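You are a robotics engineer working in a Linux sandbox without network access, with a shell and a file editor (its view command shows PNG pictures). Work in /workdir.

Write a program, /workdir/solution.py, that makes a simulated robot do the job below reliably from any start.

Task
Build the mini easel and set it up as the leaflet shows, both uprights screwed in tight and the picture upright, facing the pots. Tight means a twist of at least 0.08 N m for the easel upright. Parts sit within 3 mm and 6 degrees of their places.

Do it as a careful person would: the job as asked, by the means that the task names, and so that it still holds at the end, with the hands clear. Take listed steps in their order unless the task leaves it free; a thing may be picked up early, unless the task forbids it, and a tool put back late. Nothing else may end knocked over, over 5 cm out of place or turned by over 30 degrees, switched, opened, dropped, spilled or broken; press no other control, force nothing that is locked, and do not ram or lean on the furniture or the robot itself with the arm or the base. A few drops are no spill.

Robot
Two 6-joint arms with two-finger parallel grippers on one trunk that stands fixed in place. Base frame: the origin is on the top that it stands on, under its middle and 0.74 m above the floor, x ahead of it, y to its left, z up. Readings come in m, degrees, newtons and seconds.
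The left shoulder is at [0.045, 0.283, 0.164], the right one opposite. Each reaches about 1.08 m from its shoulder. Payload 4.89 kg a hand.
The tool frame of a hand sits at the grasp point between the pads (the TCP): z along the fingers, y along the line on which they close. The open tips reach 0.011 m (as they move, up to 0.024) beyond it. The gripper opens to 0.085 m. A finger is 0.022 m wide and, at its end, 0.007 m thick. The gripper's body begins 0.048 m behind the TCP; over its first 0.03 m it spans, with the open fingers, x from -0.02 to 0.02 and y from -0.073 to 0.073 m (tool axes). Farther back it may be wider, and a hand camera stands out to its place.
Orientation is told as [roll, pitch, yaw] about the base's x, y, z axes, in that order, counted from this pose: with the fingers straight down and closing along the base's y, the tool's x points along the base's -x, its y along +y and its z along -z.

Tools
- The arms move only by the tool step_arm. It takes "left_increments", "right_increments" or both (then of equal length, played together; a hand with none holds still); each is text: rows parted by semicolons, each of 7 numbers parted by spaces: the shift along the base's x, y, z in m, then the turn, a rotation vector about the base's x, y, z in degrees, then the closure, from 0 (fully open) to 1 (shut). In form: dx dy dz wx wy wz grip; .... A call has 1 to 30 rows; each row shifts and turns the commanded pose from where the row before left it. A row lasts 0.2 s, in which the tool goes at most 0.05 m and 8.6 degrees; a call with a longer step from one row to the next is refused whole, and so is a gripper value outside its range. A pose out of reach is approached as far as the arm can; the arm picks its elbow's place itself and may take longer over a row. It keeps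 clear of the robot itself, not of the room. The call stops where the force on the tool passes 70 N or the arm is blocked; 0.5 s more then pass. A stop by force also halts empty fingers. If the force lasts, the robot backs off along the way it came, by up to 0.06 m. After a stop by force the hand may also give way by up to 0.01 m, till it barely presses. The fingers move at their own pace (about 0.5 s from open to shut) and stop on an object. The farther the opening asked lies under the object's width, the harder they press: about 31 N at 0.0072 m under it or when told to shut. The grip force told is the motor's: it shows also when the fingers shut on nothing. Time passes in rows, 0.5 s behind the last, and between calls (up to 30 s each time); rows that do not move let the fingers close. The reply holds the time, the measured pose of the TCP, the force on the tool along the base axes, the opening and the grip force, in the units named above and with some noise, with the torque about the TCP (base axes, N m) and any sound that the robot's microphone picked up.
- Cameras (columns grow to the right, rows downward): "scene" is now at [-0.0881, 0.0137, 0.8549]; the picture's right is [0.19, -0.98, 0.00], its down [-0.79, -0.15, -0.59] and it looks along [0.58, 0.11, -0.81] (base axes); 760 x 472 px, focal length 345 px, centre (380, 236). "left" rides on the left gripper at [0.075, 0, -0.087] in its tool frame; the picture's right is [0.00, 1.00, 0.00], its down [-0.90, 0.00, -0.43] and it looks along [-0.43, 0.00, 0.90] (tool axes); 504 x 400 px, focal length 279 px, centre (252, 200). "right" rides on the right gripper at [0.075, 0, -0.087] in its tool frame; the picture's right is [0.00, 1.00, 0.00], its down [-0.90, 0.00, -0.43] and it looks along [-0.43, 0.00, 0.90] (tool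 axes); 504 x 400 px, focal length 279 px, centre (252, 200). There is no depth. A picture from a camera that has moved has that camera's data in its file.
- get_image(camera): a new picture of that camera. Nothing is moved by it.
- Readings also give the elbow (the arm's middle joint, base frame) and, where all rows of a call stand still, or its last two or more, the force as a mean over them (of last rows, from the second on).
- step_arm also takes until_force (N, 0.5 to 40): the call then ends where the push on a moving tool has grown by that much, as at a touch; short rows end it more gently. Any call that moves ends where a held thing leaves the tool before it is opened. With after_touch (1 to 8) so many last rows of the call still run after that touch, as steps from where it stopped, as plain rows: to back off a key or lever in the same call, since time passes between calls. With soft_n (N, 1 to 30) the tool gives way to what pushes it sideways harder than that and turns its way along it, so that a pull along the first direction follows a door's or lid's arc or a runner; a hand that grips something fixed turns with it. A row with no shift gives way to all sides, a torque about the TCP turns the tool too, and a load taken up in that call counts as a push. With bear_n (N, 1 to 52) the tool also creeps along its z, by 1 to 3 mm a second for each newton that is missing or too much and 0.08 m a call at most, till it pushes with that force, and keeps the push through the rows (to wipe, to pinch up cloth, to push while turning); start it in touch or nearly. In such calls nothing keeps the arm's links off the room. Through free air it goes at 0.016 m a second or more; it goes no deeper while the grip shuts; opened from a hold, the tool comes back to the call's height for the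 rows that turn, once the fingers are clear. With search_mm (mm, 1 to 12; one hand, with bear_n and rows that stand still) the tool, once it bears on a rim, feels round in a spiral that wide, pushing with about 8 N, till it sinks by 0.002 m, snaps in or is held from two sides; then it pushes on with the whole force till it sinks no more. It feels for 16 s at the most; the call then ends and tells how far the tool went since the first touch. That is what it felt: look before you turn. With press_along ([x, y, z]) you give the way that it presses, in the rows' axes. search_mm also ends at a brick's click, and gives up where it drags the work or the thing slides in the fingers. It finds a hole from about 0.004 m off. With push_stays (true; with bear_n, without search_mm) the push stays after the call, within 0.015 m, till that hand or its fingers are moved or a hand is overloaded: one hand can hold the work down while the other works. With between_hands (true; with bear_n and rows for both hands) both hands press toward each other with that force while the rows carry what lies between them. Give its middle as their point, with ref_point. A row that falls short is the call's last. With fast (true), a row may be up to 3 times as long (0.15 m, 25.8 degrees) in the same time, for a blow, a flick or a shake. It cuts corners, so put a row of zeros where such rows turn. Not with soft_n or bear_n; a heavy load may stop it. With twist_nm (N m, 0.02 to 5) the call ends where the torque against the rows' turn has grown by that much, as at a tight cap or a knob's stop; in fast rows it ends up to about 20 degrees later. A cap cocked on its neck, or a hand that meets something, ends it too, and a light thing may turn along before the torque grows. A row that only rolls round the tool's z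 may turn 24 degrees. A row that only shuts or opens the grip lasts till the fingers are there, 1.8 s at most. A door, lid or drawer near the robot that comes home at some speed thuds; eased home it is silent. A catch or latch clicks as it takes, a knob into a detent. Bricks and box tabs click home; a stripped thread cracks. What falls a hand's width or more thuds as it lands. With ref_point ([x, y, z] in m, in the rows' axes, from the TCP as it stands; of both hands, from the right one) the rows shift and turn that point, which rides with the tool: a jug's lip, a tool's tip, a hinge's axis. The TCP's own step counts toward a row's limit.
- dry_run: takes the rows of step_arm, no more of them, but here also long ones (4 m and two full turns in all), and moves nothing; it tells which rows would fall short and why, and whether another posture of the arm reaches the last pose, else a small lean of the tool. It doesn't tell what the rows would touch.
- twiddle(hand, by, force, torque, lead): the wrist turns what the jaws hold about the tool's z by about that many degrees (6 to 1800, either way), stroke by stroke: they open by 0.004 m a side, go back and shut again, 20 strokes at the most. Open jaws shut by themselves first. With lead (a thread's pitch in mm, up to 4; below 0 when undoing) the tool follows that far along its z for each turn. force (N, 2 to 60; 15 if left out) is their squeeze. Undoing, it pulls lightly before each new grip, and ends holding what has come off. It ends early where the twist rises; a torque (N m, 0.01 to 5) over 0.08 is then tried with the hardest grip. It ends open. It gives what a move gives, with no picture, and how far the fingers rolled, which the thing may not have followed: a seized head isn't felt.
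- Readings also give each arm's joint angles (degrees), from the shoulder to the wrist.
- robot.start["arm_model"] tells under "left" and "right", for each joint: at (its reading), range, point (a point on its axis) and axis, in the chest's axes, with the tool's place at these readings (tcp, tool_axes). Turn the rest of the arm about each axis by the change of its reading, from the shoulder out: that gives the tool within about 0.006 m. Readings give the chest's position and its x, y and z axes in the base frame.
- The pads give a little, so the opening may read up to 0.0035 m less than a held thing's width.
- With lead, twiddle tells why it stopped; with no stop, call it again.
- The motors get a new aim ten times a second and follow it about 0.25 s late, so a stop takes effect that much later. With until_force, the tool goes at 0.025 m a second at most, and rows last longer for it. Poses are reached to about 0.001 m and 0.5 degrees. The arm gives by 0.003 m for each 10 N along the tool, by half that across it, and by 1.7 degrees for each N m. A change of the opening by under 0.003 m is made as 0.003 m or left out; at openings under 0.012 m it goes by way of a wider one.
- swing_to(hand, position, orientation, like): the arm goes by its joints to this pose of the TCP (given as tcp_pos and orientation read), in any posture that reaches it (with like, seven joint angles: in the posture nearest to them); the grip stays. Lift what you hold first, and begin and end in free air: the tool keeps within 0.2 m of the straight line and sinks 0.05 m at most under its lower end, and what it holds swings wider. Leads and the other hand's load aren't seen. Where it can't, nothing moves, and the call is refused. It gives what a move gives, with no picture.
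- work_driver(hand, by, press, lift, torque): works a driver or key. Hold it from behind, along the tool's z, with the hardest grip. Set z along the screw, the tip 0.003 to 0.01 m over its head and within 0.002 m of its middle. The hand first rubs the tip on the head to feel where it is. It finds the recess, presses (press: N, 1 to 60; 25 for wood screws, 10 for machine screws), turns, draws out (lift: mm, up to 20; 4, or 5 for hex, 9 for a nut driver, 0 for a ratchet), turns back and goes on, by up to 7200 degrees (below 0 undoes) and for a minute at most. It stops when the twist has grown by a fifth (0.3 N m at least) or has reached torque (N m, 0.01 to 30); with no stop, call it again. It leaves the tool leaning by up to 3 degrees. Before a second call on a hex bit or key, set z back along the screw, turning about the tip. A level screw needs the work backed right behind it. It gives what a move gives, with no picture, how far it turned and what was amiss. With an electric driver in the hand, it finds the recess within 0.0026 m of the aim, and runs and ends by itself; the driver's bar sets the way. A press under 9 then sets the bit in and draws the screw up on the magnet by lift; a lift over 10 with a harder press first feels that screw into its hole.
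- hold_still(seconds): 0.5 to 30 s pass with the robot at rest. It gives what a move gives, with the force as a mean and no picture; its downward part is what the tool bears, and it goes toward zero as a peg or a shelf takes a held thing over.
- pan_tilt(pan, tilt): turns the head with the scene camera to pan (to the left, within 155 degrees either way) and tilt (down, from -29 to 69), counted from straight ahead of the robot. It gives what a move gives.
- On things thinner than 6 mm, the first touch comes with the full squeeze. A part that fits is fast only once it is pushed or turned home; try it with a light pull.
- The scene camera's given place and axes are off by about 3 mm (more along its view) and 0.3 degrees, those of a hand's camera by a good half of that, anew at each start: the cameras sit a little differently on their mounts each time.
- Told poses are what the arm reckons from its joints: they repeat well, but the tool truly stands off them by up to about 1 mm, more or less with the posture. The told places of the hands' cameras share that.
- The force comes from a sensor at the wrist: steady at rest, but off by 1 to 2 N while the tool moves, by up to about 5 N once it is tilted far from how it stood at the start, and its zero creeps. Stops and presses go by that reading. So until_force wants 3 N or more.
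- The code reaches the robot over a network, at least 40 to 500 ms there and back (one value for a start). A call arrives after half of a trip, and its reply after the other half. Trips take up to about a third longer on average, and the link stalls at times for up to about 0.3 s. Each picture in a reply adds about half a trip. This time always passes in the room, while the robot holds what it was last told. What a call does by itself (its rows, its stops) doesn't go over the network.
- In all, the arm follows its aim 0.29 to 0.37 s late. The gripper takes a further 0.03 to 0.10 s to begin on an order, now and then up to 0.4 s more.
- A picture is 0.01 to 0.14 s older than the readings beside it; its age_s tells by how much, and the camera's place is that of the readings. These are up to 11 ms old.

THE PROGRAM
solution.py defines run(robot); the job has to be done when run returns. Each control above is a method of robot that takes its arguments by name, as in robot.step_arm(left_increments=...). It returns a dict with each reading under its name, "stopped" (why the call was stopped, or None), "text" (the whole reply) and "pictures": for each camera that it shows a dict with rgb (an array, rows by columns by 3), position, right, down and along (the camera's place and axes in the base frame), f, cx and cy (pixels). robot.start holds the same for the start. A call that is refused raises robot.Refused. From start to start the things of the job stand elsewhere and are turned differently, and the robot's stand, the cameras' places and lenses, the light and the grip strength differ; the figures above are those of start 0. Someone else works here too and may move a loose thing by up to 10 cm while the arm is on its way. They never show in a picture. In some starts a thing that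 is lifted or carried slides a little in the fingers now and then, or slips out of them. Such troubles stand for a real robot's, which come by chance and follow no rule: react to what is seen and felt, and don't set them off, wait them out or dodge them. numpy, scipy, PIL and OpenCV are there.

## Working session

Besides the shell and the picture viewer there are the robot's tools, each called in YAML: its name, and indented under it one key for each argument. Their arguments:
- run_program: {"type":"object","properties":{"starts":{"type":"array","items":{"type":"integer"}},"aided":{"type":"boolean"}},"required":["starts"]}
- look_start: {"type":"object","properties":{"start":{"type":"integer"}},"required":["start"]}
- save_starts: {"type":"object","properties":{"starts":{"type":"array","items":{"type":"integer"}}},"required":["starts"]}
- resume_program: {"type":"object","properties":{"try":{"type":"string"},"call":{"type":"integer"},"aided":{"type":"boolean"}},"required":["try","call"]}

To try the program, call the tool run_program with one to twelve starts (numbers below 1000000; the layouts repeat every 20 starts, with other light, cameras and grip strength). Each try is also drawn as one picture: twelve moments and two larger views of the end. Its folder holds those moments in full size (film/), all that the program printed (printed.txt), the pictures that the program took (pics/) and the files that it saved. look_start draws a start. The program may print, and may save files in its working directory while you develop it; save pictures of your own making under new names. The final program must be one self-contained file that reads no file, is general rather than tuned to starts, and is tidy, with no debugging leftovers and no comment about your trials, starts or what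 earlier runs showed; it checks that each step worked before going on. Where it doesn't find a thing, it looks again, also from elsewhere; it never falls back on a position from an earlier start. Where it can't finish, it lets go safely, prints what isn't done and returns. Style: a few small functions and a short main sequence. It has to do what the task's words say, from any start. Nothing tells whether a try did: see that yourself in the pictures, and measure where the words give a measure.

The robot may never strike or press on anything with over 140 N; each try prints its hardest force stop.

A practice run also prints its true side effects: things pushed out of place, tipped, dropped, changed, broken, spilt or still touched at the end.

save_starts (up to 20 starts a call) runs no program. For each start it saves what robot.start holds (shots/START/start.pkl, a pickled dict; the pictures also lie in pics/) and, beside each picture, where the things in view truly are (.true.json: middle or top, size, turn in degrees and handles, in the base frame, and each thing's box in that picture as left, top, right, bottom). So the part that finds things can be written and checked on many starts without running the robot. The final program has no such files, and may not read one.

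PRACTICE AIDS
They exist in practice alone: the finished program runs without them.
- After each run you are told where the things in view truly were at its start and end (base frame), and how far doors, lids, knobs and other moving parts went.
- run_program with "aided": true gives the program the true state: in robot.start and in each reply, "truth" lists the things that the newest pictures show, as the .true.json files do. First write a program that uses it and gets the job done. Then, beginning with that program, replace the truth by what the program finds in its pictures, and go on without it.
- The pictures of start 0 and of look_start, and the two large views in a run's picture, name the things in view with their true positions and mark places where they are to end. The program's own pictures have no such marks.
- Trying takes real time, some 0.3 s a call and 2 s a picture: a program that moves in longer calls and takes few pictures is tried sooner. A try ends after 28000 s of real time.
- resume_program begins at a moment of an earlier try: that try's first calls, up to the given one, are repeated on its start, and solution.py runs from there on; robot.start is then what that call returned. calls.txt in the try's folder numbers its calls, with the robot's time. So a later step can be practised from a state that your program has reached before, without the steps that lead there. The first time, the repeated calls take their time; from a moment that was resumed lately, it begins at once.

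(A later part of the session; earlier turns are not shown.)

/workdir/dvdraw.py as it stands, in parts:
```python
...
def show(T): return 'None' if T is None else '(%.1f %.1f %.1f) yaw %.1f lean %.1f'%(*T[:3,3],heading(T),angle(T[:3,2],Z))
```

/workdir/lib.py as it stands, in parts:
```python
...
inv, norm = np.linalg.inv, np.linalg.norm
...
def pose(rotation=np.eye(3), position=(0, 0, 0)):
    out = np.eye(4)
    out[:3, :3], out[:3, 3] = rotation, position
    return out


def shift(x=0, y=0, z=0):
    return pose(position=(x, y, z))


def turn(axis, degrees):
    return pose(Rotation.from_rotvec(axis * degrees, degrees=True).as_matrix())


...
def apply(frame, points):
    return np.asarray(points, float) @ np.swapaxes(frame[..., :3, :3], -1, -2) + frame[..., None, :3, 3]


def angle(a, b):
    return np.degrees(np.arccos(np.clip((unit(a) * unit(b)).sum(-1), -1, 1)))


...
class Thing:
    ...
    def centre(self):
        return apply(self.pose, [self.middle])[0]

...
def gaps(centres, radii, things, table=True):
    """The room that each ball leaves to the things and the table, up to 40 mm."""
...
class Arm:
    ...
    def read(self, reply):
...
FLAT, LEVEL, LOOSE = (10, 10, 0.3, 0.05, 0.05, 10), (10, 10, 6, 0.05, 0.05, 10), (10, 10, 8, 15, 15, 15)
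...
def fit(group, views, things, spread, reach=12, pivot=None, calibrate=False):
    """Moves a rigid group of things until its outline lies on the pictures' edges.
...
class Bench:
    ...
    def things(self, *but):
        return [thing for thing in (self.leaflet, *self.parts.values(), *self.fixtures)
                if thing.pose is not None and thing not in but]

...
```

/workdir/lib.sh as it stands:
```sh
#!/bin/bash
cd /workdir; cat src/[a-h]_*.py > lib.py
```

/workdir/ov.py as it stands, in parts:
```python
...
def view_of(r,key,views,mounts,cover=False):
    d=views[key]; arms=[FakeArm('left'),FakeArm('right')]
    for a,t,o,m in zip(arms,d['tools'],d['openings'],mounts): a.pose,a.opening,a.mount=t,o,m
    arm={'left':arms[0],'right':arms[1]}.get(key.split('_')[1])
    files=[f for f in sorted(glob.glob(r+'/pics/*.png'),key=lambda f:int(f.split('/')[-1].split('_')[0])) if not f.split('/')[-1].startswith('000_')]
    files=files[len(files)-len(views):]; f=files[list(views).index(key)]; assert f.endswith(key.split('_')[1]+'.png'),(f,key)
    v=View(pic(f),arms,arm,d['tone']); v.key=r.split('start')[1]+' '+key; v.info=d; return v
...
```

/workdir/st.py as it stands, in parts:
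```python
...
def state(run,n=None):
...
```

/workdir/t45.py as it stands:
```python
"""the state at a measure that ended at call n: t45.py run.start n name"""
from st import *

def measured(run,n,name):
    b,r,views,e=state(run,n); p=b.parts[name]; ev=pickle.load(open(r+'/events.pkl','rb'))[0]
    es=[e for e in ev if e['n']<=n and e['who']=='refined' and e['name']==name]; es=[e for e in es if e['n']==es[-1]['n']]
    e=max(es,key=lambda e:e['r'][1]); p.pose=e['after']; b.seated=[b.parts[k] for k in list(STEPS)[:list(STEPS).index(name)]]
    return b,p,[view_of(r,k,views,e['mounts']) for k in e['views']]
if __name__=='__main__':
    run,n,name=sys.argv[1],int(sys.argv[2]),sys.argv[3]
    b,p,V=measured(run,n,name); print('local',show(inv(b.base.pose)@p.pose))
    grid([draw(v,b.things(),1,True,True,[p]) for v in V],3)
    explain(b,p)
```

```bash
cd /workdir && cat src/e_see.py; python3 t45.py 030.307 333 crest | head -5
```

```text
# ---------------------------------------------------------------- seeing

# Colours as log(red / green) and log(blue / green) less the table's, and how far they scatter.
COLOURS = {'table': (0, 0, 0.06), 'wood': (0.19, -0.19, 0.11), 'green': (-0.43, 0, 0.2), 'white': (-0.1, 0.17, 0.1),
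           'pink': (0.4, 0.35, 0.22), 'blue': (-0.7, 0.9, 0.55), 'steel': (-0.1, 0.2, 0.12)}
TABLE_GRID = shift(-100, -760, 0) @ np.diag([2.5, 2.5, 1, 1]), (340, 608)


# How far a thing may be off in shift and turn: flat on the table, level at any height, anyhow, in the fingers.
FLAT, LEVEL, LOOSE = (10, 10, 0.3, 0.05, 0.05, 10), (10, 10, 6, 0.05, 0.05, 10), (10, 10, 8, 15, 15, 15)
GRIPPED = (4, 0.5, 3, 0.3, 4, 0.3)


class View:
    """A picture, its camera, and the pixels that the robot itself leaves free."""

    def __init__(self, picture, arms, arm=None, tone=None):
        self.told, self.arm, self.rgb = camera_pose(picture), arm, np.asarray(picture['rgb'], np.float32)
        self.lens = np.array([[picture['f'], 0, picture['cx'] - 0.5], [0, picture['f'], picture['cy'] - 0.5], [0, 0, 1]])
        red, green, blue = cv2.split(cv2.GaussianBlur(self.rgb, (0, 0), 0.7) + 4)
        unclipped = np.maximum(red, green * (green / blue) ** 0.85)     # in bright light, red is the first to clip
        logs = np.log(np.dstack([np.where(red > 255, unclipped, red), green, blue]))
        self.chroma = logs[..., ::2] - logs[..., 1:2]
        self.free = np.ones(self.rgb.shape[:2], np.uint8)
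        bodies = [apply(each.pose, solid.corners) for each in arms for solid in hand_at(each.pose, each.opening).solids]
        ball = 1.15 * np.vstack([apply(turn(axis, 90), circle(1, 12)) for axis in (X, Y, Z)])
        bodies += [centre + radius * ball for each in arms if each is not arm for centre, radius in zip(*each.balls(each.pose))]
        self.free = self.clear_of(bodies, 4)
        if tone is None:
            table = self.free > self.clear_of([list(product((320, 700), (-490, 490), [0]))])
            tone = np.median(self.chroma[table], axis=0)
        self.tone = tone

    @property
    def camera(self):
        return self.told @ self.arm.mount if self.arm else self.told

    def project(self, points):
        """Pixels and depths of points."""
        local = apply(inv(self.camera), points) @ self.lens.T
        return local[:, :2] / np.maximum(local[:, 2:], 1), local[:, 2]

    def clear_of(self, bodies, margin=0):
        """The free pixels that none of these convex bodies covers."""
        mask = np.zeros_like(self.free)
        for corners in map(np.array, bodies):
            depth = self.project(corners)[1] - 15
            cuts = [corners[i] + (corners[j] - corners[i]) * depth[i] / (depth[i] - depth[j])
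                    for i, j in product(np.flatnonzero(depth > 0), np.flatnonzero(depth <= 0))]
            corners = np.array([*corners[depth > 0], *cuts])
            if len(corners):
                cv2.fillConvexPoly(mask, cv2.convexHull(self.project(corners)[0].round().astype(np.int32)), 1)
        return self.free * (1 - cv2.dilate(mask, np.ones((2 * margin + 1,) * 2, np.uint8)))

    def without(self, things, margin=1):
        return self.clear_of([apply(thing.pose, solid.corners) for thing in things for solid in thing.solids], margin)

    def likeness(self, colour, chroma):
        *centre, scatter = COLOURS[colour]
        return 1 / (1 + (((chroma - self.tone - centre) / scatter) ** 2).sum(-1) ** 2)

    def from_above(self, image, height):
        """An image of this camera, laid on the level plane at that height."""
        frame = inv(self.camera) @ shift(z=height) @ TABLE_GRID[0]
        warp = self.lens @ frame[:3, [1, 0, 3]]
        rows, columns = TABLE_GRID[1]
        flat = cv2.warpPerspective(image.astype(np.float32), warp, (columns, rows), flags=cv2.WARP_INVERSE_MAP | 1)
        return flat * (warp[2, 0] * np.arange(columns) + warp[2, 1] * np.arange(rows)[:, None] + warp[2, 2] > 0)


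def outline(view, thing, things, gap=4):
    """Points on the thing's visible outline and hole rims.

    Each comes with its outward image direction, its colour, whether it is on a rim and whether its own colour lies behind it.
    """
    eye, found = view.camera[:3, 3], []
    loops = [(apply(thing.pose, solid.corners), solid, 1) for solid in thing.solids]
    for x, y, z, radius, facing in thing.holes:
        rim = apply(thing.pose, circle(radius) + (x, y, z))
        if facing * unit(eye - rim[0]) @ thing.pose[:3, 2] > 0.35:
            loops.append((rim, thing.solids[0], -1))
    for corners, solid, sign in loops:
        pixels, depth = view.project(corners)
        order = cv2.convexHull(pixels.astype(np.float32), returnPoints=False)[:, 0]
        a, b = order, np.roll(order, -1)
        lengths = norm(pixels[b] - pixels[a], axis=1) * (np.minimum(depth[a], depth[b]) > 10)
        ends = np.cumsum(lengths)
        at = np.arange(1, ends[-1], max(ends[-1] / 400, gap if sign > 0 else gap / 2))
        i = np.searchsorted(ends, at)
        share = (1 - (ends[i] - at) / lengths[i]) / depth[b[i]]
        share = share / (share + (ends[i] - at) / lengths[i] / depth[a[i]])
        points = corners[a[i]] + share[:, None] * (corners[b[i]] - corners[a[i]])
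        normals = sign * unit(pixels[b[i]] - pixels[a[i]])[:, ::-1] * (1, -1)
        spots = view.project(points)[0].round().astype(int)
        keep = ((spots > 3) & (spots < np.array(view.free.shape[::-1]) - 4)).all(1)
        keep[keep] = view.free[spots[keep, 1], spots[keep, 0]] > 0
        beside = points + np.c_[normals, np.zeros(len(normals))] @ view.camera[:3, :3].T * (0.6 if sign > 0 else 0)
        faint = np.zeros(len(points), bool)
        for other in things:
            for piece in other.solids:
                if piece is not solid or other is not thing:
                    keep &= ~piece.hides(other.pose, eye, beside)
                    if sign > 0 and piece.colour == solid.colour:
                        behind = piece.hides(other.pose, eye, eye + 10 * (beside - eye))
                        keep &= ~behind | (other is not thing)
                        faint |= behind
        found += [(points[i], normals[i], solid.colour, sign < 0, faint[i]) for i in np.flatnonzero(keep)]
    return [np.array(column) for column in zip(*found)]


def sample(image, pixels):
    return cv2.remap(image, pixels.astype(np.float32), None, cv2.INTER_LINEAR, borderMode=cv2.BORDER_REPLICATE)


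def find_edges(view, pixels, normals, colours, reach):
    """Along each normal, the offset of the likeliest border of that colour, and how clear it is."""
    offsets = np.arange(-reach - 3, reach + 3.1, 0.5)
    line = pixels[:, None] + offsets[:, None] * normals[:, None]
    sideways = normals[:, None, ::-1] * (1, -1)
    rgb = np.mean([sample(view.rgb, line + k * sideways) for k in (-1.2, 0, 1.2)], axis=0)
    opponent = rgb @ np.array([[2, -2, 0], [0, -2, 2], [0.33, 0.33, 0.33]]).T / (rgb.mean((1, 2), keepdims=True) + 30)
    slope = norm(opponent[:, 4:] - opponent[:, :-4], axis=-1)[:, 2:-2]
    chroma, like = sample(view.chroma, line), np.zeros(line.shape[:2])
    for colour in set(colours):
        like[colours == colour] = view.likeness(colour, chroma[colours == colour])
    inner, outer = like[:, :-8], like[:, 8:]
    clear = np.sqrt(slope) * (0.15 + inner) * (1 - 0.6 * outer) * (sample(view.free, line) > 0)[:, 4:-4]
    peaks = (slope[:, 1:-1] >= slope[:, 2:]) & (slope[:, 1:-1] > slope[:, :-2])
    offsets = offsets[5:-5]
    best = (clear[:, 1:-1] * peaks * np.exp(-0.5 * (offsets / reach) ** 2)).argmax(1)
    rows = np.arange(len(best))
    before, peak, after = (slope[rows, best + k] for k in range(3))
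    fine = 0.25 * (before - after) / np.minimum(before - 2 * peak + after, -1e-6)
    return offsets[best] + fine.clip(-0.3, 0.3), clear[rows, best + 1] * peaks[rows, best] * (peak > 0.05)


def fit(group, views, things, spread, reach=12, pivot=None, calibrate=False):
    """Moves a rigid group of things until its outline lies on the pictures' edges.

    spread: how far it may be off, in the pivot's frame; reach: how far, in mm, edges are sought at first;
    calibrate: also corrects the camera's mount.
    Returns the share of the outline that is confirmed, and a score that also minds faint edges and hole rims.
    """
    start, moved, arm = [thing.pose for thing in group], np.zeros(12), views[0].arm
    pivot = shift(*group[0].centre()) if pivot is None else pivot
    mount = as_step(arm.mount) if calibrate else np.zeros(6)
    stiffness = 1 / np.r_[spread, np.array([2, 2, 2, 0.2, 0.2, 0.2]) * (1 if calibrate else 1e-3)] ** 2
    near = [thing for thing in things if thing not in group and None not in thing.colours] + group
    for stage in (1, 0.7, 0.45, 0.3, 0.15, 0.05, 0):
        rows = []
        for view, thing in product(views, group):
            seen = outline(view, thing, near)
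            if seen:
                points, normals, colours, rims, faint = seen
                pixels, depth = view.project(points)
                scale = view.lens[0, 0] / depth
                offsets, clear = find_edges(view, pixels, normals, colours, round(2.5 + stage * reach * scale.mean()))
                local = np.c_[normals, -((pixels - view.lens[:2, 2]) * normals).sum(1) / view.lens[0, 0]] * scale[:, None]
                push, lever = local @ view.camera[:3, :3].T @ pivot[:3, :3], apply(inv(pivot), points) - moved[:3]
                own = np.cross(apply(inv(view.camera), points), local)
                slopes = np.c_[push, np.radians(np.cross(lever, push)), -local, -np.radians(own)]
                slack = 0.6 + (0.4 if view.arm else 4) * scale + 0.5 * stage * reach * scale
                rows.append((slopes, offsets, np.minimum(clear / 0.3, 1), slack, rims, faint))
        if not rows:
            return 0, 0
        slopes, misses, weights, slack, rims, faint = map(np.concatenate, zip(*rows))
        step = np.zeros(12)
        for width in (2, 1, 0.7, 0.5):
            trust = weights * (1 - 0.6 * faint) / (1 + ((misses - slopes @ step) / (width * slack)) ** 2) ** 2 / (2 * slack) ** 2
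            step = np.linalg.solve(slopes.T * trust @ slopes + np.diag(stiffness),
                                   slopes.T * trust @ misses - stiffness * (moved + np.r_[np.zeros(6), mount]))
        moved += step
        for thing, first in zip(group, start):
            thing.pose = pivot @ nudge(moved[:6]) @ inv(pivot) @ first
        if calibrate:
            arm.mount = nudge(mount + moved[6:])
    confirmed = (np.abs(misses - slopes @ step) < slack) & (weights > 0.25)
    support = confirmed.sum() / max((confirmed | ~faint).sum(), 25)
    return support, (support + min(support, confirmed.mean()) + (confirmed[rims].sum() + 4) / (rims.sum() + 6)) / 2


def mark_seen(thing, view):
    """Yields how plainly the picture shows a grey or blue spot where the thing has its mark, if it can tell."""
    point = apply(thing.pose, [thing.mark])
    pixel, depth = view.project(point)
    column, row = pixel[0].round().astype(int)
    size = int(5 * view.lens[0, 0] / max(depth[0], 50))
    patch = np.s_[max(row - size, 0):row + size + 1, max(column - size, 0):column + size + 1]
    if (size > 1 and min(row, column) > 0 and view.free[patch].sum() == (2 * size + 1) ** 2
            and not thing.solids[0].hides(thing.pose, view.camera[:3, 3], point)[0]):
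        red, chroma = view.rgb[patch][..., 0] + 4, view.chroma[patch] - view.tone
        warmth = red * (1 - 0.6 * np.exp(chroma[..., 1] - chroma[..., 0]))
        yield np.clip(1 - warmth.min() / (0.4 * np.median(red)), 0, 1)


def mouth_seen(beaker, view):
    """Yields how plainly the end that the picture shows is as it should be: the mouth darker than its rim, the bottom not."""
    for height, facing in ((55, 1), (0, -1)):
        rings = apply(beaker.pose, [circle(radius) + height * Z for radius in (15, 20.5)])
        pixels, ray = np.array([view.project(ring)[0] for ring in rings]), view.camera[:3, 3] - rings[0, 0]
        if norm(ray) < 550 and facing * unit(ray) @ beaker.pose[:3, 2] > 0.25 and sample(view.free, pixels).all():
            inside, rim = np.median(sample(view.rgb, pixels).sum(-1) + 12, axis=1)
            yield np.clip(0.5 + 2 * facing * (0.72 - inside / rim), 0, 1)


def right_way_round(thing, views):
    """How plainly the pictures show that the thing's ends are not mixed up (0.5 if they cannot tell)."""
    test = mark_seen if thing.mark else mouth_seen if thing.name == 'beaker' else None
    return np.mean([score for view in views if test for score in test(thing, view)] or [0.5])


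def spot(thing, rest, views, things, edge):
    """Where on the table the pictures show the colour and the footprint of the thing, resting that way.

    Yields up to three poses, the likeliest first, each with its match (1 at best).
    """
    alike = [other for other in things if other.colours & (thing.colours | {'white'})]
    corners = apply(rest, thing.corners)
    low, high = apply(rest, thing.solids[0].corners)[:, 2].min(), apply(rest, thing.solids[0].corners)[:, 2].max()
    rim = -8 if thing.solids[0].colour == 'white' else 35      # a grey floor would pass for white
    table = list(product((-90, 710 + rim), (edge - rim, edge + 1200 + rim), [0]))
    votes, seen, main = 0, 0, 0
    for view in views:
        free = (1 - view.clear_of([table])) * view.without([other for other in alike if other.name != 'base'])
        weight = free * (1 + view.without(alike)) / 2       # the base's wood counts half, for a part may lie on it
        likes = [weight * view.likeness(solid.colour, view.chroma) for solid in thing.solids if solid.colour != 'steel']
        main = np.maximum(main, view.from_above(likes[0], (low + high) / 2))
        for height in low + (high - low) * np.array([0.2, 0.55, 0.9]):
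            votes, seen = votes + view.from_above(np.max(likes, axis=0), height), seen + view.from_above(free, height)
    evidence, poses, matches = votes / np.maximum(seen, 2) * (cv2.dilate(main, np.ones((21, 21))) > 0.4), [], []
    middle = (corners.min(0) + corners.max(0)) * (0.5, 0.5, 0)
    size = int(norm((corners - middle)[:, :2], axis=1).max() / 2.5) + 8
    standing = thing.solids[0].is_round and abs(rest[2, 2]) > 0.9
    for yaw in [0] if standing else np.arange(0, 180, min(10, 180 / size)):
        poses.append(turn(Z, yaw) @ shift(*-middle) @ rest)
        cells = (apply(poses[-1], thing.corners)[:, 1::-1] / 2.5 + size).round().astype(np.int32)
        inside = cv2.fillConvexPoly(np.zeros((2 * size + 1,) * 2, np.uint8), cv2.convexHull(cells), 1)
        around = cv2.dilate(inside, np.ones((13, 13), np.uint8)) - cv2.dilate(inside, np.ones((3, 3), np.uint8))
        matches.append(cv2.filter2D(evidence, -1, inside / inside.sum() - 0.6 * around / around.sum(), borderType=0))
    matches = np.array(matches)
    matches[:, :94] = 0     # where the robot stands
    for _ in range(3):
        best, row, column = np.unravel_index(matches.argmax(), matches.shape)
        if matches[best, row, column] > 0.3:
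            yield shift(*apply(TABLE_GRID[0], [(row, column, 0)])[0]) @ poses[best], matches[best, row, column]
        matches[:, max(row - 16, 0):row + 17, max(column - 16, 0):column + 17] = 0


def refine(thing, views, things, spreads, reach):
    """Fits the thing either way round, freer only where that fits better. Returns its confirmed share and a score."""
    tries, first = [], thing.pose
    turns = [0] if thing.solids[0].is_round and abs(first[2, 2]) > 0.7 else [0, 180]
    for start in [thing.turned(turn(Z, yaw)) for yaw in turns]:
        for freedom, spread in enumerate(spreads):
            thing.pose = start
            if spread is not LOOSE:
                thing.pose = thing.levelled()
            support, score = fit([thing], views, things, spread, reach)
            tries.append((score + support * right_way_round(thing, views) - 0.06 * freedom, support, thing.pose))
    score, support, thing.pose = max(tries, key=lambda tried: tried[0])
    return support, score


def table_edge(view):
    """The y of the right edge of the table, which is 1200 mm long and lighter than the floor."""
    green, like = view.rgb[..., 1], view.likeness('table', view.chroma)
    light = green > 0.7 * np.median(view.from_above(green, 0)[170:310, 150:450])
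    votes = view.from_above((light * (0.3 + (like > 0.1)) - 0.5) * view.free, 0)[10:320].sum(0)
    return apply(TABLE_GRID[0], [(0, np.convolve(votes, np.ones(480), 'valid').argmax(), 0)])[0, 1]
local (-107.5 -0.2 4.4) yaw -90.7 lean 0.1
crest (516.0 -121.7 3.6) yaw 3.5 lean 0.0
left tilt 0 | pick upright 1 -64 canvas -46
left tilt 0 | pick upright 2 -63 canvas -61
left tilt 20 | pick base -40 ledge -5
```

View /workdir/view/a.png

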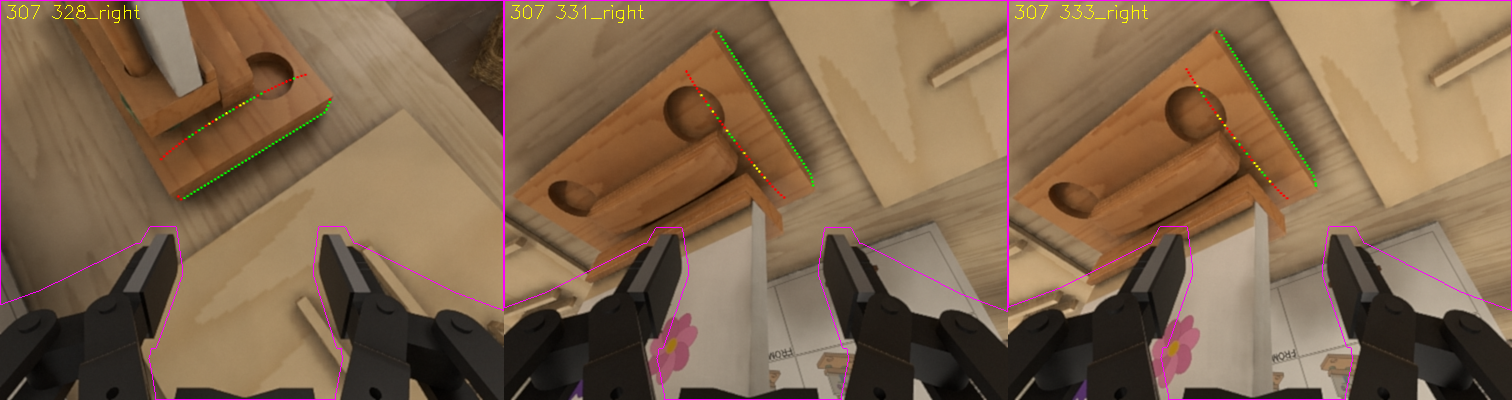

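```bash
cd /workdir && grep -h -E "TROUBLE|DROPP" runs/030_start312/log.txt | cut -c1-120 | tail -14; grep -E "refine crest" runs/030_start312/log.txt | awk '$1>=349 && $1<=360' | cut -c1-170 | sort -k8,8 -r | head -8; echo; grep -h -E "TROUBLE|DROPP" runs/030_start303/log.txt | cut -c1-120; echo;  grep -h -E "TROUBLE|DROPP" runs/030_start309/log.txt | cut -c1-120
```

```text
141  506.2 TROUBLE the collar 1 slipped out of the fingers
283  926.3 DROPPING clamp (505.0 -49.6 296.2) y89.6 l0.6
285  929.0 TROUBLE the clamp slipped out of the fingers
332 1072.1 DROPPING crest (436.6 -50.3 280.3) y-90.3 l0.2
334 1074.8 TROUBLE the crest slipped out of the fingers
349 1107.8 TROUBLE no grasp of the crest has room
360 1133.7 TROUBLE no grasp of the crest has room
370 1149.2 TROUBLE no grasp of the crest has room
380 1168.1 TROUBLE no grasp of the crest has room
390 1185.4 TROUBLE no grasp of the crest has room
400 1201.7 TROUBLE no grasp of the crest has room
410 1226.4 TROUBLE no grasp of the crest has room
420 1245.8 TROUBLE no grasp of the crest has room
430 1267.7 TROUBLE no grasp of the crest has room
349 1107.8   refine crest ['344_right', '346_right', '349_right'] 1.00 1.55 (449.4 -152.3 29.6) y178.7 l177.8 mark 0.50 err [-19.2 -86.9 -28.4]
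360 1133.7   refine crest ['355_right', '357_right', '360_right'] 0.99 1.65 (449.5 -167.7 12.4) y179.7 l90.0 mark 0.50 err [-18.5 -86.7 -29.6]
360 1133.7   refine crest ['355_right', '357_right', '360_right'] 0.99 1.64 (449.5 -167.7 12.3) y179.7 l90.0 mark 0.50 err [-18.5 -86.7 -29.7]
349 1107.8   refine crest ['344_right', '346_right', '349_right'] 0.99 1.65 (449.5 -167.8 12.5) y179.7 l90.0 mark 0.50 err [-18.4 -86.8 -29.5]
349 1107.8   refine crest ['344_right', '346_right', '349_right'] 0.99 1.65 (449.5 -167.8 12.4) y179.7 l90.0 mark 0.50 err [-18.4 -86.8 -29.6]
349 1107.8   refine crest ['344_right', '346_right', '349_right'] 0.99 1.61 (443.8 -154.8 0.3) y-0.3 l8.0 mark 0.50 err [-24.3 -87.5 -25.8]
349 1107.8   refine crest ['344_right', '346_right', '349_right'] 0.98 1.60 (443.8 -154.8 0.4) y-0.3 l8.2 mark 0.50 err [-24.3 -87.5 -25.8]
349 1107.8   refine crest ['344_right', '346_right', '349_right'] 0.98 1.55 (449.2 -151.6 29.6) y-0.8 l175.1 mark 0.50 err [-19.1 -87.9 -28.3]

172  688.9 DROPPING collar 2 (380.0 -2.2 278.4) y22.5 l0.5
174  692.4 TROUBLE the collar 2 slipped out of the fingers
189  763.0 TROUBLE no grasp of the collar 2 has room
199  785.0 TROUBLE no grasp of the collar 2 has room
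212  844.1 TROUBLE no grasp of the collar 2 has room
222  897.9 TROUBLE no grasp of the collar 2 has room
232  947.7 TROUBLE no grasp of the collar 2 has room
245 1006.5 TROUBLE no grasp of the collar 2 has room
255 1058.2 TROUBLE no grasp of the collar 2 has room
273 1130.9 TROUBLE no grasp of the collar 2 has room
283 1180.8 TROUBLE no grasp of the collar 2 has room

 43  116.8 DROPPING upright 1 (615.9 -36.8 101.0) y-175.8 l5.8
 45  118.8 TROUBLE the upright 1 slipped out of the fingers
155  522.0 DROPPING collar 1 (558.1 35.4 282.3) y138.3 l0.2
157  524.2 TROUBLE the collar 1 slipped out of the fingers
177  578.7 TROUBLE the collar 1 has moved in the fingers
229  724.0 TROUBLE the collar 2 cannot be built in as it is held
287  881.4 DROPPING ledge (537.6 -19.0 278.9) y-87.0 l0.2
289  883.5 TROUBLE the ledge slipped out of the fingers
375 1152.5 DROPPING clamp (515.4 -17.9 284.8) y-86.8 l0.2
377 1154.8 TROUBLE the clamp slipped out of the fingers
392 1231.8 TROUBLE no grasp of the clamp has room
410 1324.1 TROUBLE no grasp of the clamp has room
425 1399.6 TROUBLE no grasp of the clamp has room
442 1484.0 TROUBLE no grasp of the clamp has room
456 1548.9 TROUBLE no grasp of the clamp has room
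474 1631.8 TROUBLE no grasp of the clamp has room
488 1704.0 TROUBLE no grasp of the clamp has room
507 1793.8 TROUBLE no grasp of the clamp has room
533 1934.9 TROUBLE no grasp of the clamp has room
```

```bash
cd /workdir && python3 t45.py 030.303 199 "collar 2" | head -20; python3 - <<'E'
import cv2
a=cv2.imread('/workdir/view/a.png'); cv2.imwrite('/workdir/view/b.png',a)
E
python3 t45.py 030.312 360 crest | head -2; python3 - <<'E'
import cv2,numpy as np
a=cv2.imread('/workdir/view/a.png'); b=cv2.imread('/workdir/view/b.png'); cv2.imwrite('/workdir/view/a.png',np.vstack([b,a]))
E
```

```text
local (217.8 79.5 0.7) yaw -96.6 lean 0.0
collar 2 (335.9 149.5 0.5) yaw 0.1 lean 0.0
left tilt 55 | pick leaflet -11 base 7
left tilt 65 | pick canvas -8 none -7
left tilt 55 | pick leaflet -7 base 10
left tilt 65 | pick canvas -7 leaflet -6
left tilt 0 | pick leaflet -0 canvas 3
left tilt 30 | pick leaflet -7 upright 2 -3
left tilt 90 | pick none -112 leaflet -112
right tilt 55 | pick canvas -16 board240 2
right tilt 65 | pick canvas -13 base -2
right tilt 55 | pick canvas -16 board240 6
right tilt 65 | pick canvas -13 leaflet -4
right tilt 0 | pick upright 2 -116 canvas -28
right tilt 30 | pick canvas -13 bar -8
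right tilt 90 | pick none -112 leaflet -112
local (-119.5 -3.0 12.6) yaw 90.4 lean 90.1
crest (449.5 -167.7 12.4) yaw 179.7 lean 90.0
```

View /workdir/view/a.png

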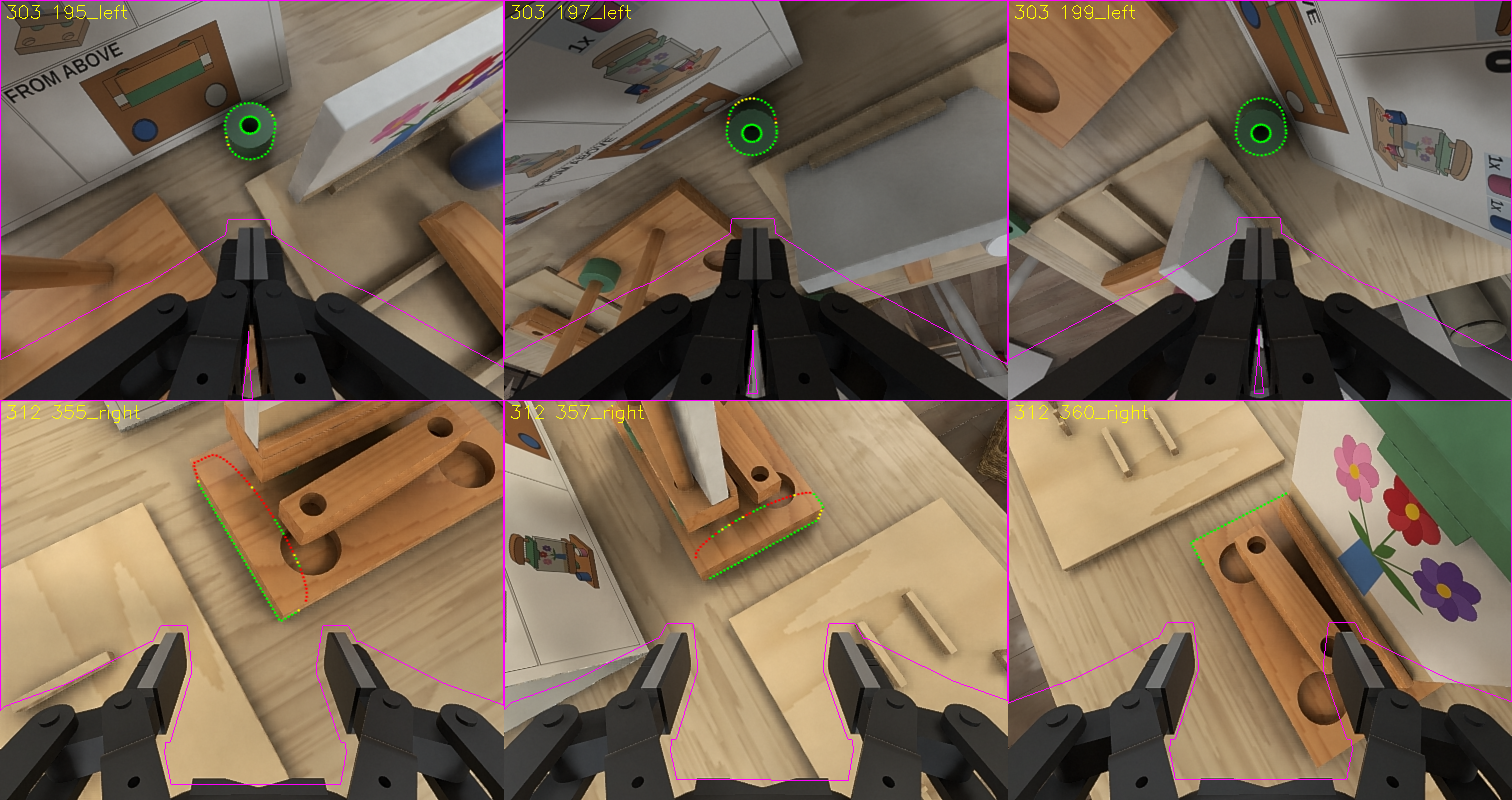

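```bash
cd /workdir && grep -E "dislodge|TROUBLE" runs/030_start309/log.txt | awk '$1>=380 && $1<=460' | sed 's/_dropping<//' | cut -c1-190; for n in 392 410 425 456; do grep -E "refine clamp" runs/030_start309/log.txt | awk -v n=$n '$1<=n && $1>=n-8' | sort -k9,9 -r | head -1| cut -c1-170; done; python3 t45.py 030.309 452 clamp | head -2
```

```text
388 1221.7 step r <genexpr><dislodge 30  [390.1  -5.8 139.4] [ 0.1  0.1 67.7] F [ 0.4 -0.8  0.9] op 0.0 
389 1222.7 step r <genexpr><dislodge 2  [390.8  -5.4 109.2] [ 0.   0.  67.2] F [ 0.1 -0.3  1. ] op 0.0 
390 1226.5 step r line<dislodge<fetch 16 {'until_force': 7} [390.8  -5.1  39.4] [ 0.   0.  67.7] F [ 0.  -0.2  0.8] op 0.0 
391 1229.7 step r line<dislodge<fetch 13 {'until_force': 10} [371.3 -54.4  39.4] [ 0.  -0.1 67.2] F [0.1 0.2 0.9] op 0.0 
392 1231.8 step r line<dislodge<fetch 7  [373.8 -49.1 109.7] [ 0.  -0.1 67.2] F [-0.3 -0.2  0.2] op 0.0 
392 1231.8 TROUBLE no grasp of the clamp has room
407 1315.0 step r <genexpr><dislodge 24  [390.7  -9.5 107.8] [ 0.1  0.  67.5] F [ 0.2 -0.5  0.6] op 0.0 
408 1318.9 step r line<dislodge<fetch 16 {'until_force': 7} [391.   -9.7  39.5] [ 0.1  0.  67.5] F [ 0.5 -0.7  0.8] op 0.0 
409 1322.1 step r line<dislodge<fetch 13 {'until_force': 10} [369.6 -57.8  39.3] [ 0.   0.  67.5] F [ 0.2 -0.1  0.3] op 0.0 
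410 1324.1 step r line<dislodge<fetch 7  [372.2 -52.2 109.8] [ 0.   0.  67.5] F [0.2 0.  0.3] op 0.0 
410 1324.1 TROUBLE no grasp of the clamp has room
421 1389.5 step r <genexpr><dislodge 30  [391.  -10.7 139.9] [ 0.   0.3 67.7] F [ 0.4 -0.3  0.6] op 0.0 
422 1390.5 step r <genexpr><dislodge 2  [392.1 -10.5 109.2] [ 0.2 -0.2 67.7] F [0.  0.  0.4] op 0.0 
423 1394.4 step r line<dislodge<fetch 16 {'until_force': 7} [391.  -10.2  39.6] [-0.5  0.1 67.2] F [ 0.4 -0.2  1.3] op 0.0 
424 1397.6 step r line<dislodge<fetch 13 {'until_force': 10} [371.  -58.5  39.3] [ 0.2 -0.4 67.7] F [ 0.3 -0.5  0.7] op 0.0 
425 1399.6 step r line<dislodge<fetch 7  [373.3 -53.2 109.7] [ 0.2 -0.3 67.7] F [ 0.  -0.5  0.6] op 0.0 
425 1399.6 TROUBLE no grasp of the clamp has room
440 1477.5 step r <genexpr><dislodge 24  [392.2 -10.3 110. ] [-0.4 -0.2 67.4] F [0.6 0.  1.2] op 0.0 
441 1482.0 step r line<dislodge<fetch 17 {'until_force': 7} [391.8 -10.   40.4] [ 0.   0.  67.3] F [ 0.1 -0.1  0.7] op 0.0 STOP stopped in row 17 (right hand): the force on the tool change
442 1484.0 step r line<dislodge<fetch 7  [394.7  -4.3 110.3] [ 0.   0.  67.3] F [ 0.1 -0.5  0.8] op 0.0 
442 1484.0 TROUBLE no grasp of the clamp has room
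453 1539.8 step r <genexpr><dislodge 20  [391.7 -10.8 109.1] [   0.1    0.2 -112.3] F [ 0.5 -0.1  0.8] op 0.0 
454 1543.7 step r line<dislodge<fetch 16 {'until_force': 7} [391.9 -10.6  39.6] [   0.1    0.1 -112.8] F [ 0.1 -0.2  0.7] op 0.0 
455 1546.9 step r line<dislodge<fetch 13 {'until_force': 10} [371.4 -59.7  39.1] [   0.3   -0.2 -112.4] F [ 1.2 -0.2  1.1] op 0.0 
456 1548.9 step r line<dislodge<fetch 7  [374.3 -53.9 109.2] [  -0.1   -0.3 -112.4] F [ 0.3 -0.2  0.3] op 0.0 
456 1548.9 TROUBLE no grasp of the clamp has room
387 1185.0   refine clamp ['383_right', '385_right', '387_right'] 0.87 1.79 (361.0 -50.5 11.8) y-85.4 l180.0 mark 0.50 err [ 0.5 -1.6 -0.2]
406 1282.4   refine clamp ['402_right', '404_right', '406_right'] 0.96 1.94 (360.9 -53.7 12.1) y-86.2 l180.0 mark 0.50 err [ 0.3 -1.   0.1]
420 1352.8   refine clamp ['416_right', '418_right', '420_right'] 0.87 1.78 (361.7 -54.7 11.1) y-86.6 l180.0 mark 0.50 err [ 0.1 -1.  -0.9]
452 1511.7   refine clamp ['448_right', '450_right', '452_right'] 0.90 1.84 (362.2 -55.1 11.6) y-86.8 l180.0 mark 0.50 err [ 0.7 -0.5 -0.4]
local (27.5 -120.3 11.9) yaw 0.3 lean 179.9
clamp (362.2 -55.1 11.6) yaw -86.8 lean 180.0
```

View /workdir/view/a.png

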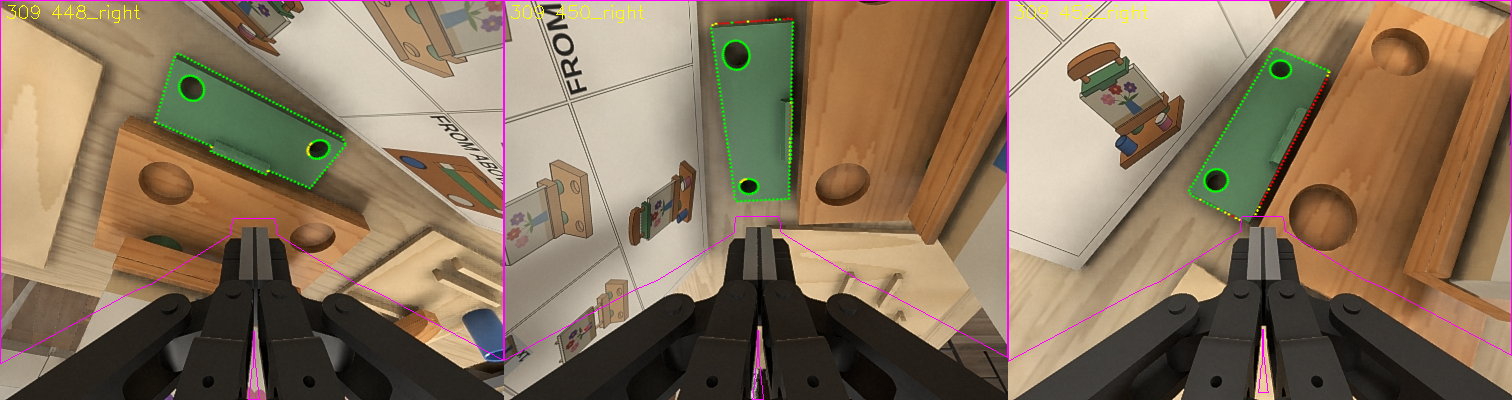

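```bash
cd /workdir && sed -n 95,198p src/a_geo.py; cat ov.py | head -60
```

```text
DOWN = pose(np.diag([-1.0, 1.0, -1.0]))


# ---------------------------------------------------------------- shapes

class Solid:
    """A convex piece of a thing, given by its corners."""

    def __init__(self, corners, colour=None, is_round=False, frame=SAME):
        corners = np.array(corners, float)
        low, high = corners.min(0), corners.max(0)
        self.corners, self.colour, self.is_round = apply(frame, corners), colour, is_round
        self.planes = np.unique(ConvexHull(self.corners).equations.round(5), axis=0)
        self.frame, self.half = frame @ shift(*(low + high) / 2), (high - low) / 2

    def distance(self, frame, points):
        """Signed distance of points from the box or cylinder that encloses this piece."""
        local = np.abs(apply(inv(frame @ self.frame), points))
        x, y, z = (local[..., i] - self.half[i] for i in range(3))
        if self.is_round:
            x = np.hypot(local[..., 0], local[..., 1]) - self.half[0]
            y = np.minimum(x, 0)
        outside = np.sqrt(np.maximum(x, 0) ** 2 + np.maximum(y, 0) ** 2 + np.maximum(z, 0) ** 2)
        return outside + np.minimum(np.maximum(np.maximum(x, y), z), 0)

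    def hides(self, frame, eye, points):
        """Which of the points lie behind this piece, seen from the eye."""
        eye, points = apply(inv(frame), [eye])[0], apply(inv(frame), points)
        start = self.planes[:, :3] @ eye + self.planes[:, 3] + 0.3
        rate = (points - eye) @ self.planes[:, :3].T
        cross = -start / np.where(np.abs(rate) < 1e-9, 1e-9, rate)
        enter = np.where(rate < -1e-9, cross, 0).max(1)
        leave = np.where(rate >= -1e-9, cross, 1).min(1)
        return np.maximum(enter, 0) < np.minimum(leave, 1)

    def skin(self, gap=13):
        """Points on the enclosing box or cylinder."""
        grid = [np.linspace(-1, 1, int(np.ceil(2 * h / gap)) + 1) for h in self.half]
        points = np.array(list(product(*grid)))
        points = points[np.abs(points).max(1) == 1]
        if self.is_round:
            points[:, :2] = unit(points[:, :2]) * np.abs(points[:, :2]).max(1, keepdims=True)
        return apply(self.frame, points * self.half)


def block(xs, ys, zs, colour=None, frame=SAME):
    return Solid(list(product(xs, ys, zs)), colour, frame=frame)


def circle(radius, count=40):
    angles = np.arange(count) * 2 * np.pi / count
    return radius * np.column_stack([np.cos(angles), np.sin(angles), np.zeros(count)])


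def lathed(profile, colour=None, frame=SAME):
    """A round piece from its (radius, height) pairs."""
    return Solid(np.vstack([circle(r) + z * Z for r, z in profile]), colour, True, frame)


class Thing:
    """A rigid thing and its pose, which is None until it is found.

    holes: the rims of its holes, as (x, y, z, radius, facing); mark: a grey or blue spot that tells its ends apart;
    rests and levels: the ways in which it may lie and the heights over the table, the usual ones first;
    twins: the turns that leave it as it is; grasps: tool poses in its frame with the widths there, the best first.
    """

    def __init__(self, name, solids, holes=(), mark=None, rests=(SAME,), levels=(5, 26), twins=(SAME,), grasps=()):
        self.name, self.solids, self.holes, self.mark = name, solids, holes, mark
        self.twins, self.grasps, self.pose = np.array(twins), grasps, None
        self.decoys = []    # the places where it seemed to be, but could not be taken
        self.corners = np.vstack([solid.corners for solid in solids])
        self.rests = [shift(z=level - apply(rest, self.corners)[:, 2].min()) @ rest for level in levels for rest in rests]
        self.middle = (self.corners.min(0) + self.corners.max(0)) / 2
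        self.radius = norm(self.corners - self.middle, axis=1).max()
        self.colours = {solid.colour for solid in solids}

    @cached_property
    def skin(self):
        return np.vstack([solid.skin() for solid in self.solids])

    def at(self, frame):
        """A copy of it in that pose."""
        other = copy(self)
        other.pose = frame
        return other

    def centre(self):
        return apply(self.pose, [self.middle])[0]

    def on_decoy(self):
        return any(norm(self.centre() - decoy) < 25 for decoy in self.decoys)

    def turned(self, change):
        """Its pose after a turn about its middle."""
        return shift(*self.centre()) @ change @ shift(*-self.centre()) @ self.pose

    def levelled(self):
        """Its pose with the most nearly upright of its axes quite upright."""
        axis = self.pose[:3, np.abs(self.pose[2, :3]).argmax()]
        axis = axis * np.sign(axis[2])
        return self.turned(turn(unit(np.cross(axis, Z)), angle(axis, Z)))
"""ov.py run:n[:name] ...  overlays of the last fit made at call n"""
import sys
from dv2 import *
def world(poses):
    P=make_parts(); P['leaflet']=make_leaflet()
    for k,t in P.items(): t.pose=poses.get(k)
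    return P
def rundir(r): return r if '/' in r else glob.glob('runs/%03d_start%s'%(int(r.split('.')[0]),r.split('.')[1]))[0]
def view_of(r,key,views,mounts,cover=False):
    d=views[key]; arms=[FakeArm('left'),FakeArm('right')]
    for a,t,o,m in zip(arms,d['tools'],d['openings'],mounts): a.pose,a.opening,a.mount=t,o,m
    arm={'left':arms[0],'right':arms[1]}.get(key.split('_')[1])
    files=[f for f in sorted(glob.glob(r+'/pics/*.png'),key=lambda f:int(f.split('/')[-1].split('_')[0])) if not f.split('/')[-1].startswith('000_')]
    files=files[len(files)-len(views):]; f=files[list(views).index(key)]; assert f.endswith(key.split('_')[1]+'.png'),(f,key)
    v=View(pic(f),arms,arm,d['tone']); v.key=r.split('start')[1]+' '+key; v.info=d; return v
def crop(view,things,th,size=300):
    px=view.project(apply(th.pose,th.corners))[0].clip(0,view.free.shape[::-1]); c=(px.min(0)+px.max(0))/2; h=(px.max(0)-px.min(0)).max()/2+25
    sc=max(1,min(8,round(size/h)))
    im=draw(view,things,sc,True,True,[th]); im=np.pad(im,((1500,1500),(1500,1500),(0,0))); x,y=(c*sc+1500).astype(int); k=int(h*sc)
    im=cv2.resize(im[y-k:y+k,x-k:x+k],(2*size,2*size),interpolation=cv2.INTER_AREA); cv2.putText(im,view.key+' '+th.name,(5,18),0,0.6,(0,255,255),1); return im
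if __name__=='__main__':
    L=[]; zoom='-z' in sys.argv; every='-a' in sys.argv
    for a in [a for a in sys.argv[1:] if a[0]!='-']:
        r,n,*name=a.split(':'); r=rundir(r); ev,views=pickle.load(open(r+'/events.pkl','rb'))
        es=[e for e in ev if e['n']==int(n) and (not name or name[0] in e['name'])]
        e=es[-1] if es else dict(views=[k for k in views if int(k.split('_')[0])==int(n)],name=None,mounts=[SAME,SAME])
        P=world(e['poses'] if es else views[e['views'][0]]['poses'])
        for k in e['views'][-3:]:
            v=view_of(r,k,views,e['mounts']); T=list(P.values())
            L.append(crop(v,T,P[e['name']],250) if zoom else draw(v,T,1.5 if 'scene' not in k else 1,True,True,None if every or not es else [P[e['name']]]))
    grid(L,min(len(L),3 if zoom else 2))
```

```bash
cd /workdir && ./lib.sh && cat > t54.py <<'E'
"""exhaustive search on the base: t54.py run.start call name x y z [call of the views]"""
from st import *
import time
run,n,name=sys.argv[1],int(sys.argv[2]),sys.argv[3]; true=np.array(list(map(float,sys.argv[4:7])))
b,r,views,e=state(run,n); p=b.parts[name]
V=[view_of(r,k,views,e['mounts']) for k in (sys.argv[7:] or e['views'])]; print([v.key for v in V])
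others=b.things(p); res=[]; t0=time.time(); k=0
for rest in p.rests:
    if apply(rest,p.corners)[:,2].min()<25: continue
    mid=apply(rest,[p.middle])[0]*(1,1,0)
    for x,y,yaw in product((-40,0,40),range(-65,70,18),(-30,-15,0,15,30)):
        p.pose=b.base.pose@shift(x,y,0)@turn(Z,yaw)@shift(*-mid)@rest
        if gaps(apply(p.pose,p.skin),0,others).min()<-4: continue
        k+=1
        s=fit([p],V,b.things(),FLAT,16)
        res.append((s[1],s[0],p.pose,gaps(apply(p.pose,p.skin),0,others).min()))
res.sort(key=lambda t:-t[0]); print(k,'fits',time.time()-t0)
shown=[]
for sc,su,P,g in res:
    p.pose=P
    if any(norm(p.centre()-c)<6 and abs(l-angle(P[:3,2],Z))<20 for c,l in shown): continue
    shown.append((p.centre(),angle(P[:3,2],Z))); print('%.2f %.2f gap %.0f'%(sc,su,g),show(inv(b.base.pose)@P),(p.centre()-true).round())
    if len(shown)>5: break
E
grep -m1 "refine crest" <(awk '$1>=335' runs/030_start312/log.txt) | cut -c1-100
(python3 t54.py 030.307 315 crest 519 -26 42 & python3 t54.py 030.307 333 crest 519 -26 42 > /tmp/o2; wait; cat /tmp/o2)
(python3 t54.py 030.312 339 crest 468 -65 42 & python3 t54.py 030.312 360 crest 468 -65 42 > /tmp/o2; wait; cat /tmp/o2)
```

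```text
338 1078.5   refine crest ['336_left', '337_right', '338_scene'] 0.94 1.54 (447.1 -160.8 20.9) y-0.5
['307 313_left', '307 314_right', '307 315_scene']
0 fits 7.05718994140625e-05
['307 328_right', '307 331_right', '307 333_right']
0 fits 0.00010395050048828125
['312 336_left', '312 337_right', '312 338_scene']
0 fits 6.246566772460938e-05
['312 355_right', '312 357_right', '312 360_right']
0 fits 6.651878356933594e-05
```

```bash
cd /workdir && python3 - <<'E'
s=open('t54.py').read()
s=s.replace("    if apply(rest,p.corners)[:,2].min()<25: continue\n","    low=apply(rest,p.corners)[:,2].min()\n    if low<20: continue\n    rest=shift(z=26-low)@rest\n")
open('t54.py','w').write(s)
E
(python3 t54.py 030.307 315 crest 519 -26 42 & python3 t54.py 030.307 333 crest 519 -26 42 > /tmp/o2; wait; cat /tmp/o2)
(python3 t54.py 030.312 339 crest 468 -65 42 & python3 t54.py 030.312 360 crest 468 -65 42 > /tmp/o2; wait; cat /tmp/o2)
```

```text
['307 313_left', '307 314_right', '307 315_scene']
138 fits 5.387951850891113
1.12 1.00 gap 0 (-0.1 -54.2 58.0) yaw -0.9 lean 180.0 [43. 15. -1.]
1.12 1.00 gap 0 (-1.9 -11.0 26.0) yaw -1.2 lean 0.0 [ 0. 10. -1.]
1.11 1.00 gap 0 (-38.4 -53.7 58.0) yaw -0.8 lean 180.0 [ 45. -23.  -1.]
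1.11 1.00 gap -0 (-1.0 -10.7 58.0) yaw -1.6 lean 180.0 [-0. 11. -1.]
1.11 0.98 gap -0 (-1.0 -54.9 26.0) yaw -0.5 lean 0.0 [44. 14. -1.]
1.10 0.95 gap -0 (42.0 -54.9 58.0) yaw -0.7 lean 180.0 [41. 57. -1.]
['307 328_right', '307 331_right', '307 333_right']
132 fits 7.584815740585327
1.11 1.00 gap 0 (-5.1 -11.9 26.0) yaw -4.0 lean 0.0 [ 1.  7. -1.]
1.09 1.00 gap -0 (0.5 -11.6 58.0) yaw -1.0 lean 180.0 [ 1. 13. -1.]
1.09 1.00 gap 0 (-0.1 5.8 40.0) yaw 0.7 lean 90.0 [-1. 12. -3.]
1.07 1.00 gap 0 (-49.2 -10.7 26.0) yaw 0.9 lean 0.0 [  3. -37.  -1.]
1.03 0.95 gap -0 (6.4 -35.7 40.0) yaw -3.1 lean 90.0 [40. 21. -3.]
1.01 0.90 gap -0 (0.1 -63.2 58.0) yaw -0.9 lean 180.0 [52. 16. -1.]
['312 336_left', '312 337_right', '312 338_scene']
149 fits 6.2671730518341064
1.23 1.00 gap 0 (-2.1 -19.7 26.0) yaw 3.7 lean 0.0 [-1. 15. -0.]
1.21 1.00 gap -0 (-39.4 -22.0 58.0) yaw 3.8 lean 180.0 [  1. -23.  -0.]
1.19 1.00 gap 0 (-42.0 -22.3 26.0) yaw 3.8 lean 0.0 [  2. -25.  -0.]
1.18 1.00 gap 0 (0.3 -19.6 58.0) yaw 3.6 lean 180.0 [-1. 17. -0.]
1.15 0.98 gap 0 (-1.6 -58.5 58.0) yaw -0.1 lean 180.0 [38. 15.  0.]
1.15 1.00 gap -0 (40.4 -16.9 26.0) yaw 3.5 lean 0.0 [-3. 57.  0.]
['312 355_right', '312 357_right', '312 360_right']
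142 fits 8.672749280929565
1.21 0.99 gap -0 (1.2 -18.9 58.0) yaw 4.8 lean 180.0 [-1. 18.  0.]
1.14 0.97 gap -0 (37.3 -15.7 58.0) yaw 5.2 lean 180.0 [-4. 54.  0.]
1.14 1.00 gap -0 (-2.1 -18.9 26.0) yaw 4.1 lean 0.0 [-1. 14.  0.]
1.14 1.00 gap -0 (-38.3 -21.6 26.0) yaw 4.3 lean 0.0 [  1. -22.  -0.]
1.11 0.94 gap -0 (-37.5 -21.8 58.0) yaw 3.8 lean 180.0 [  1. -21.  -0.]
1.10 1.00 gap 0 (-3.3 -3.6 40.0) yaw 4.6 lean 90.0 [-1. 15. -2.]
```

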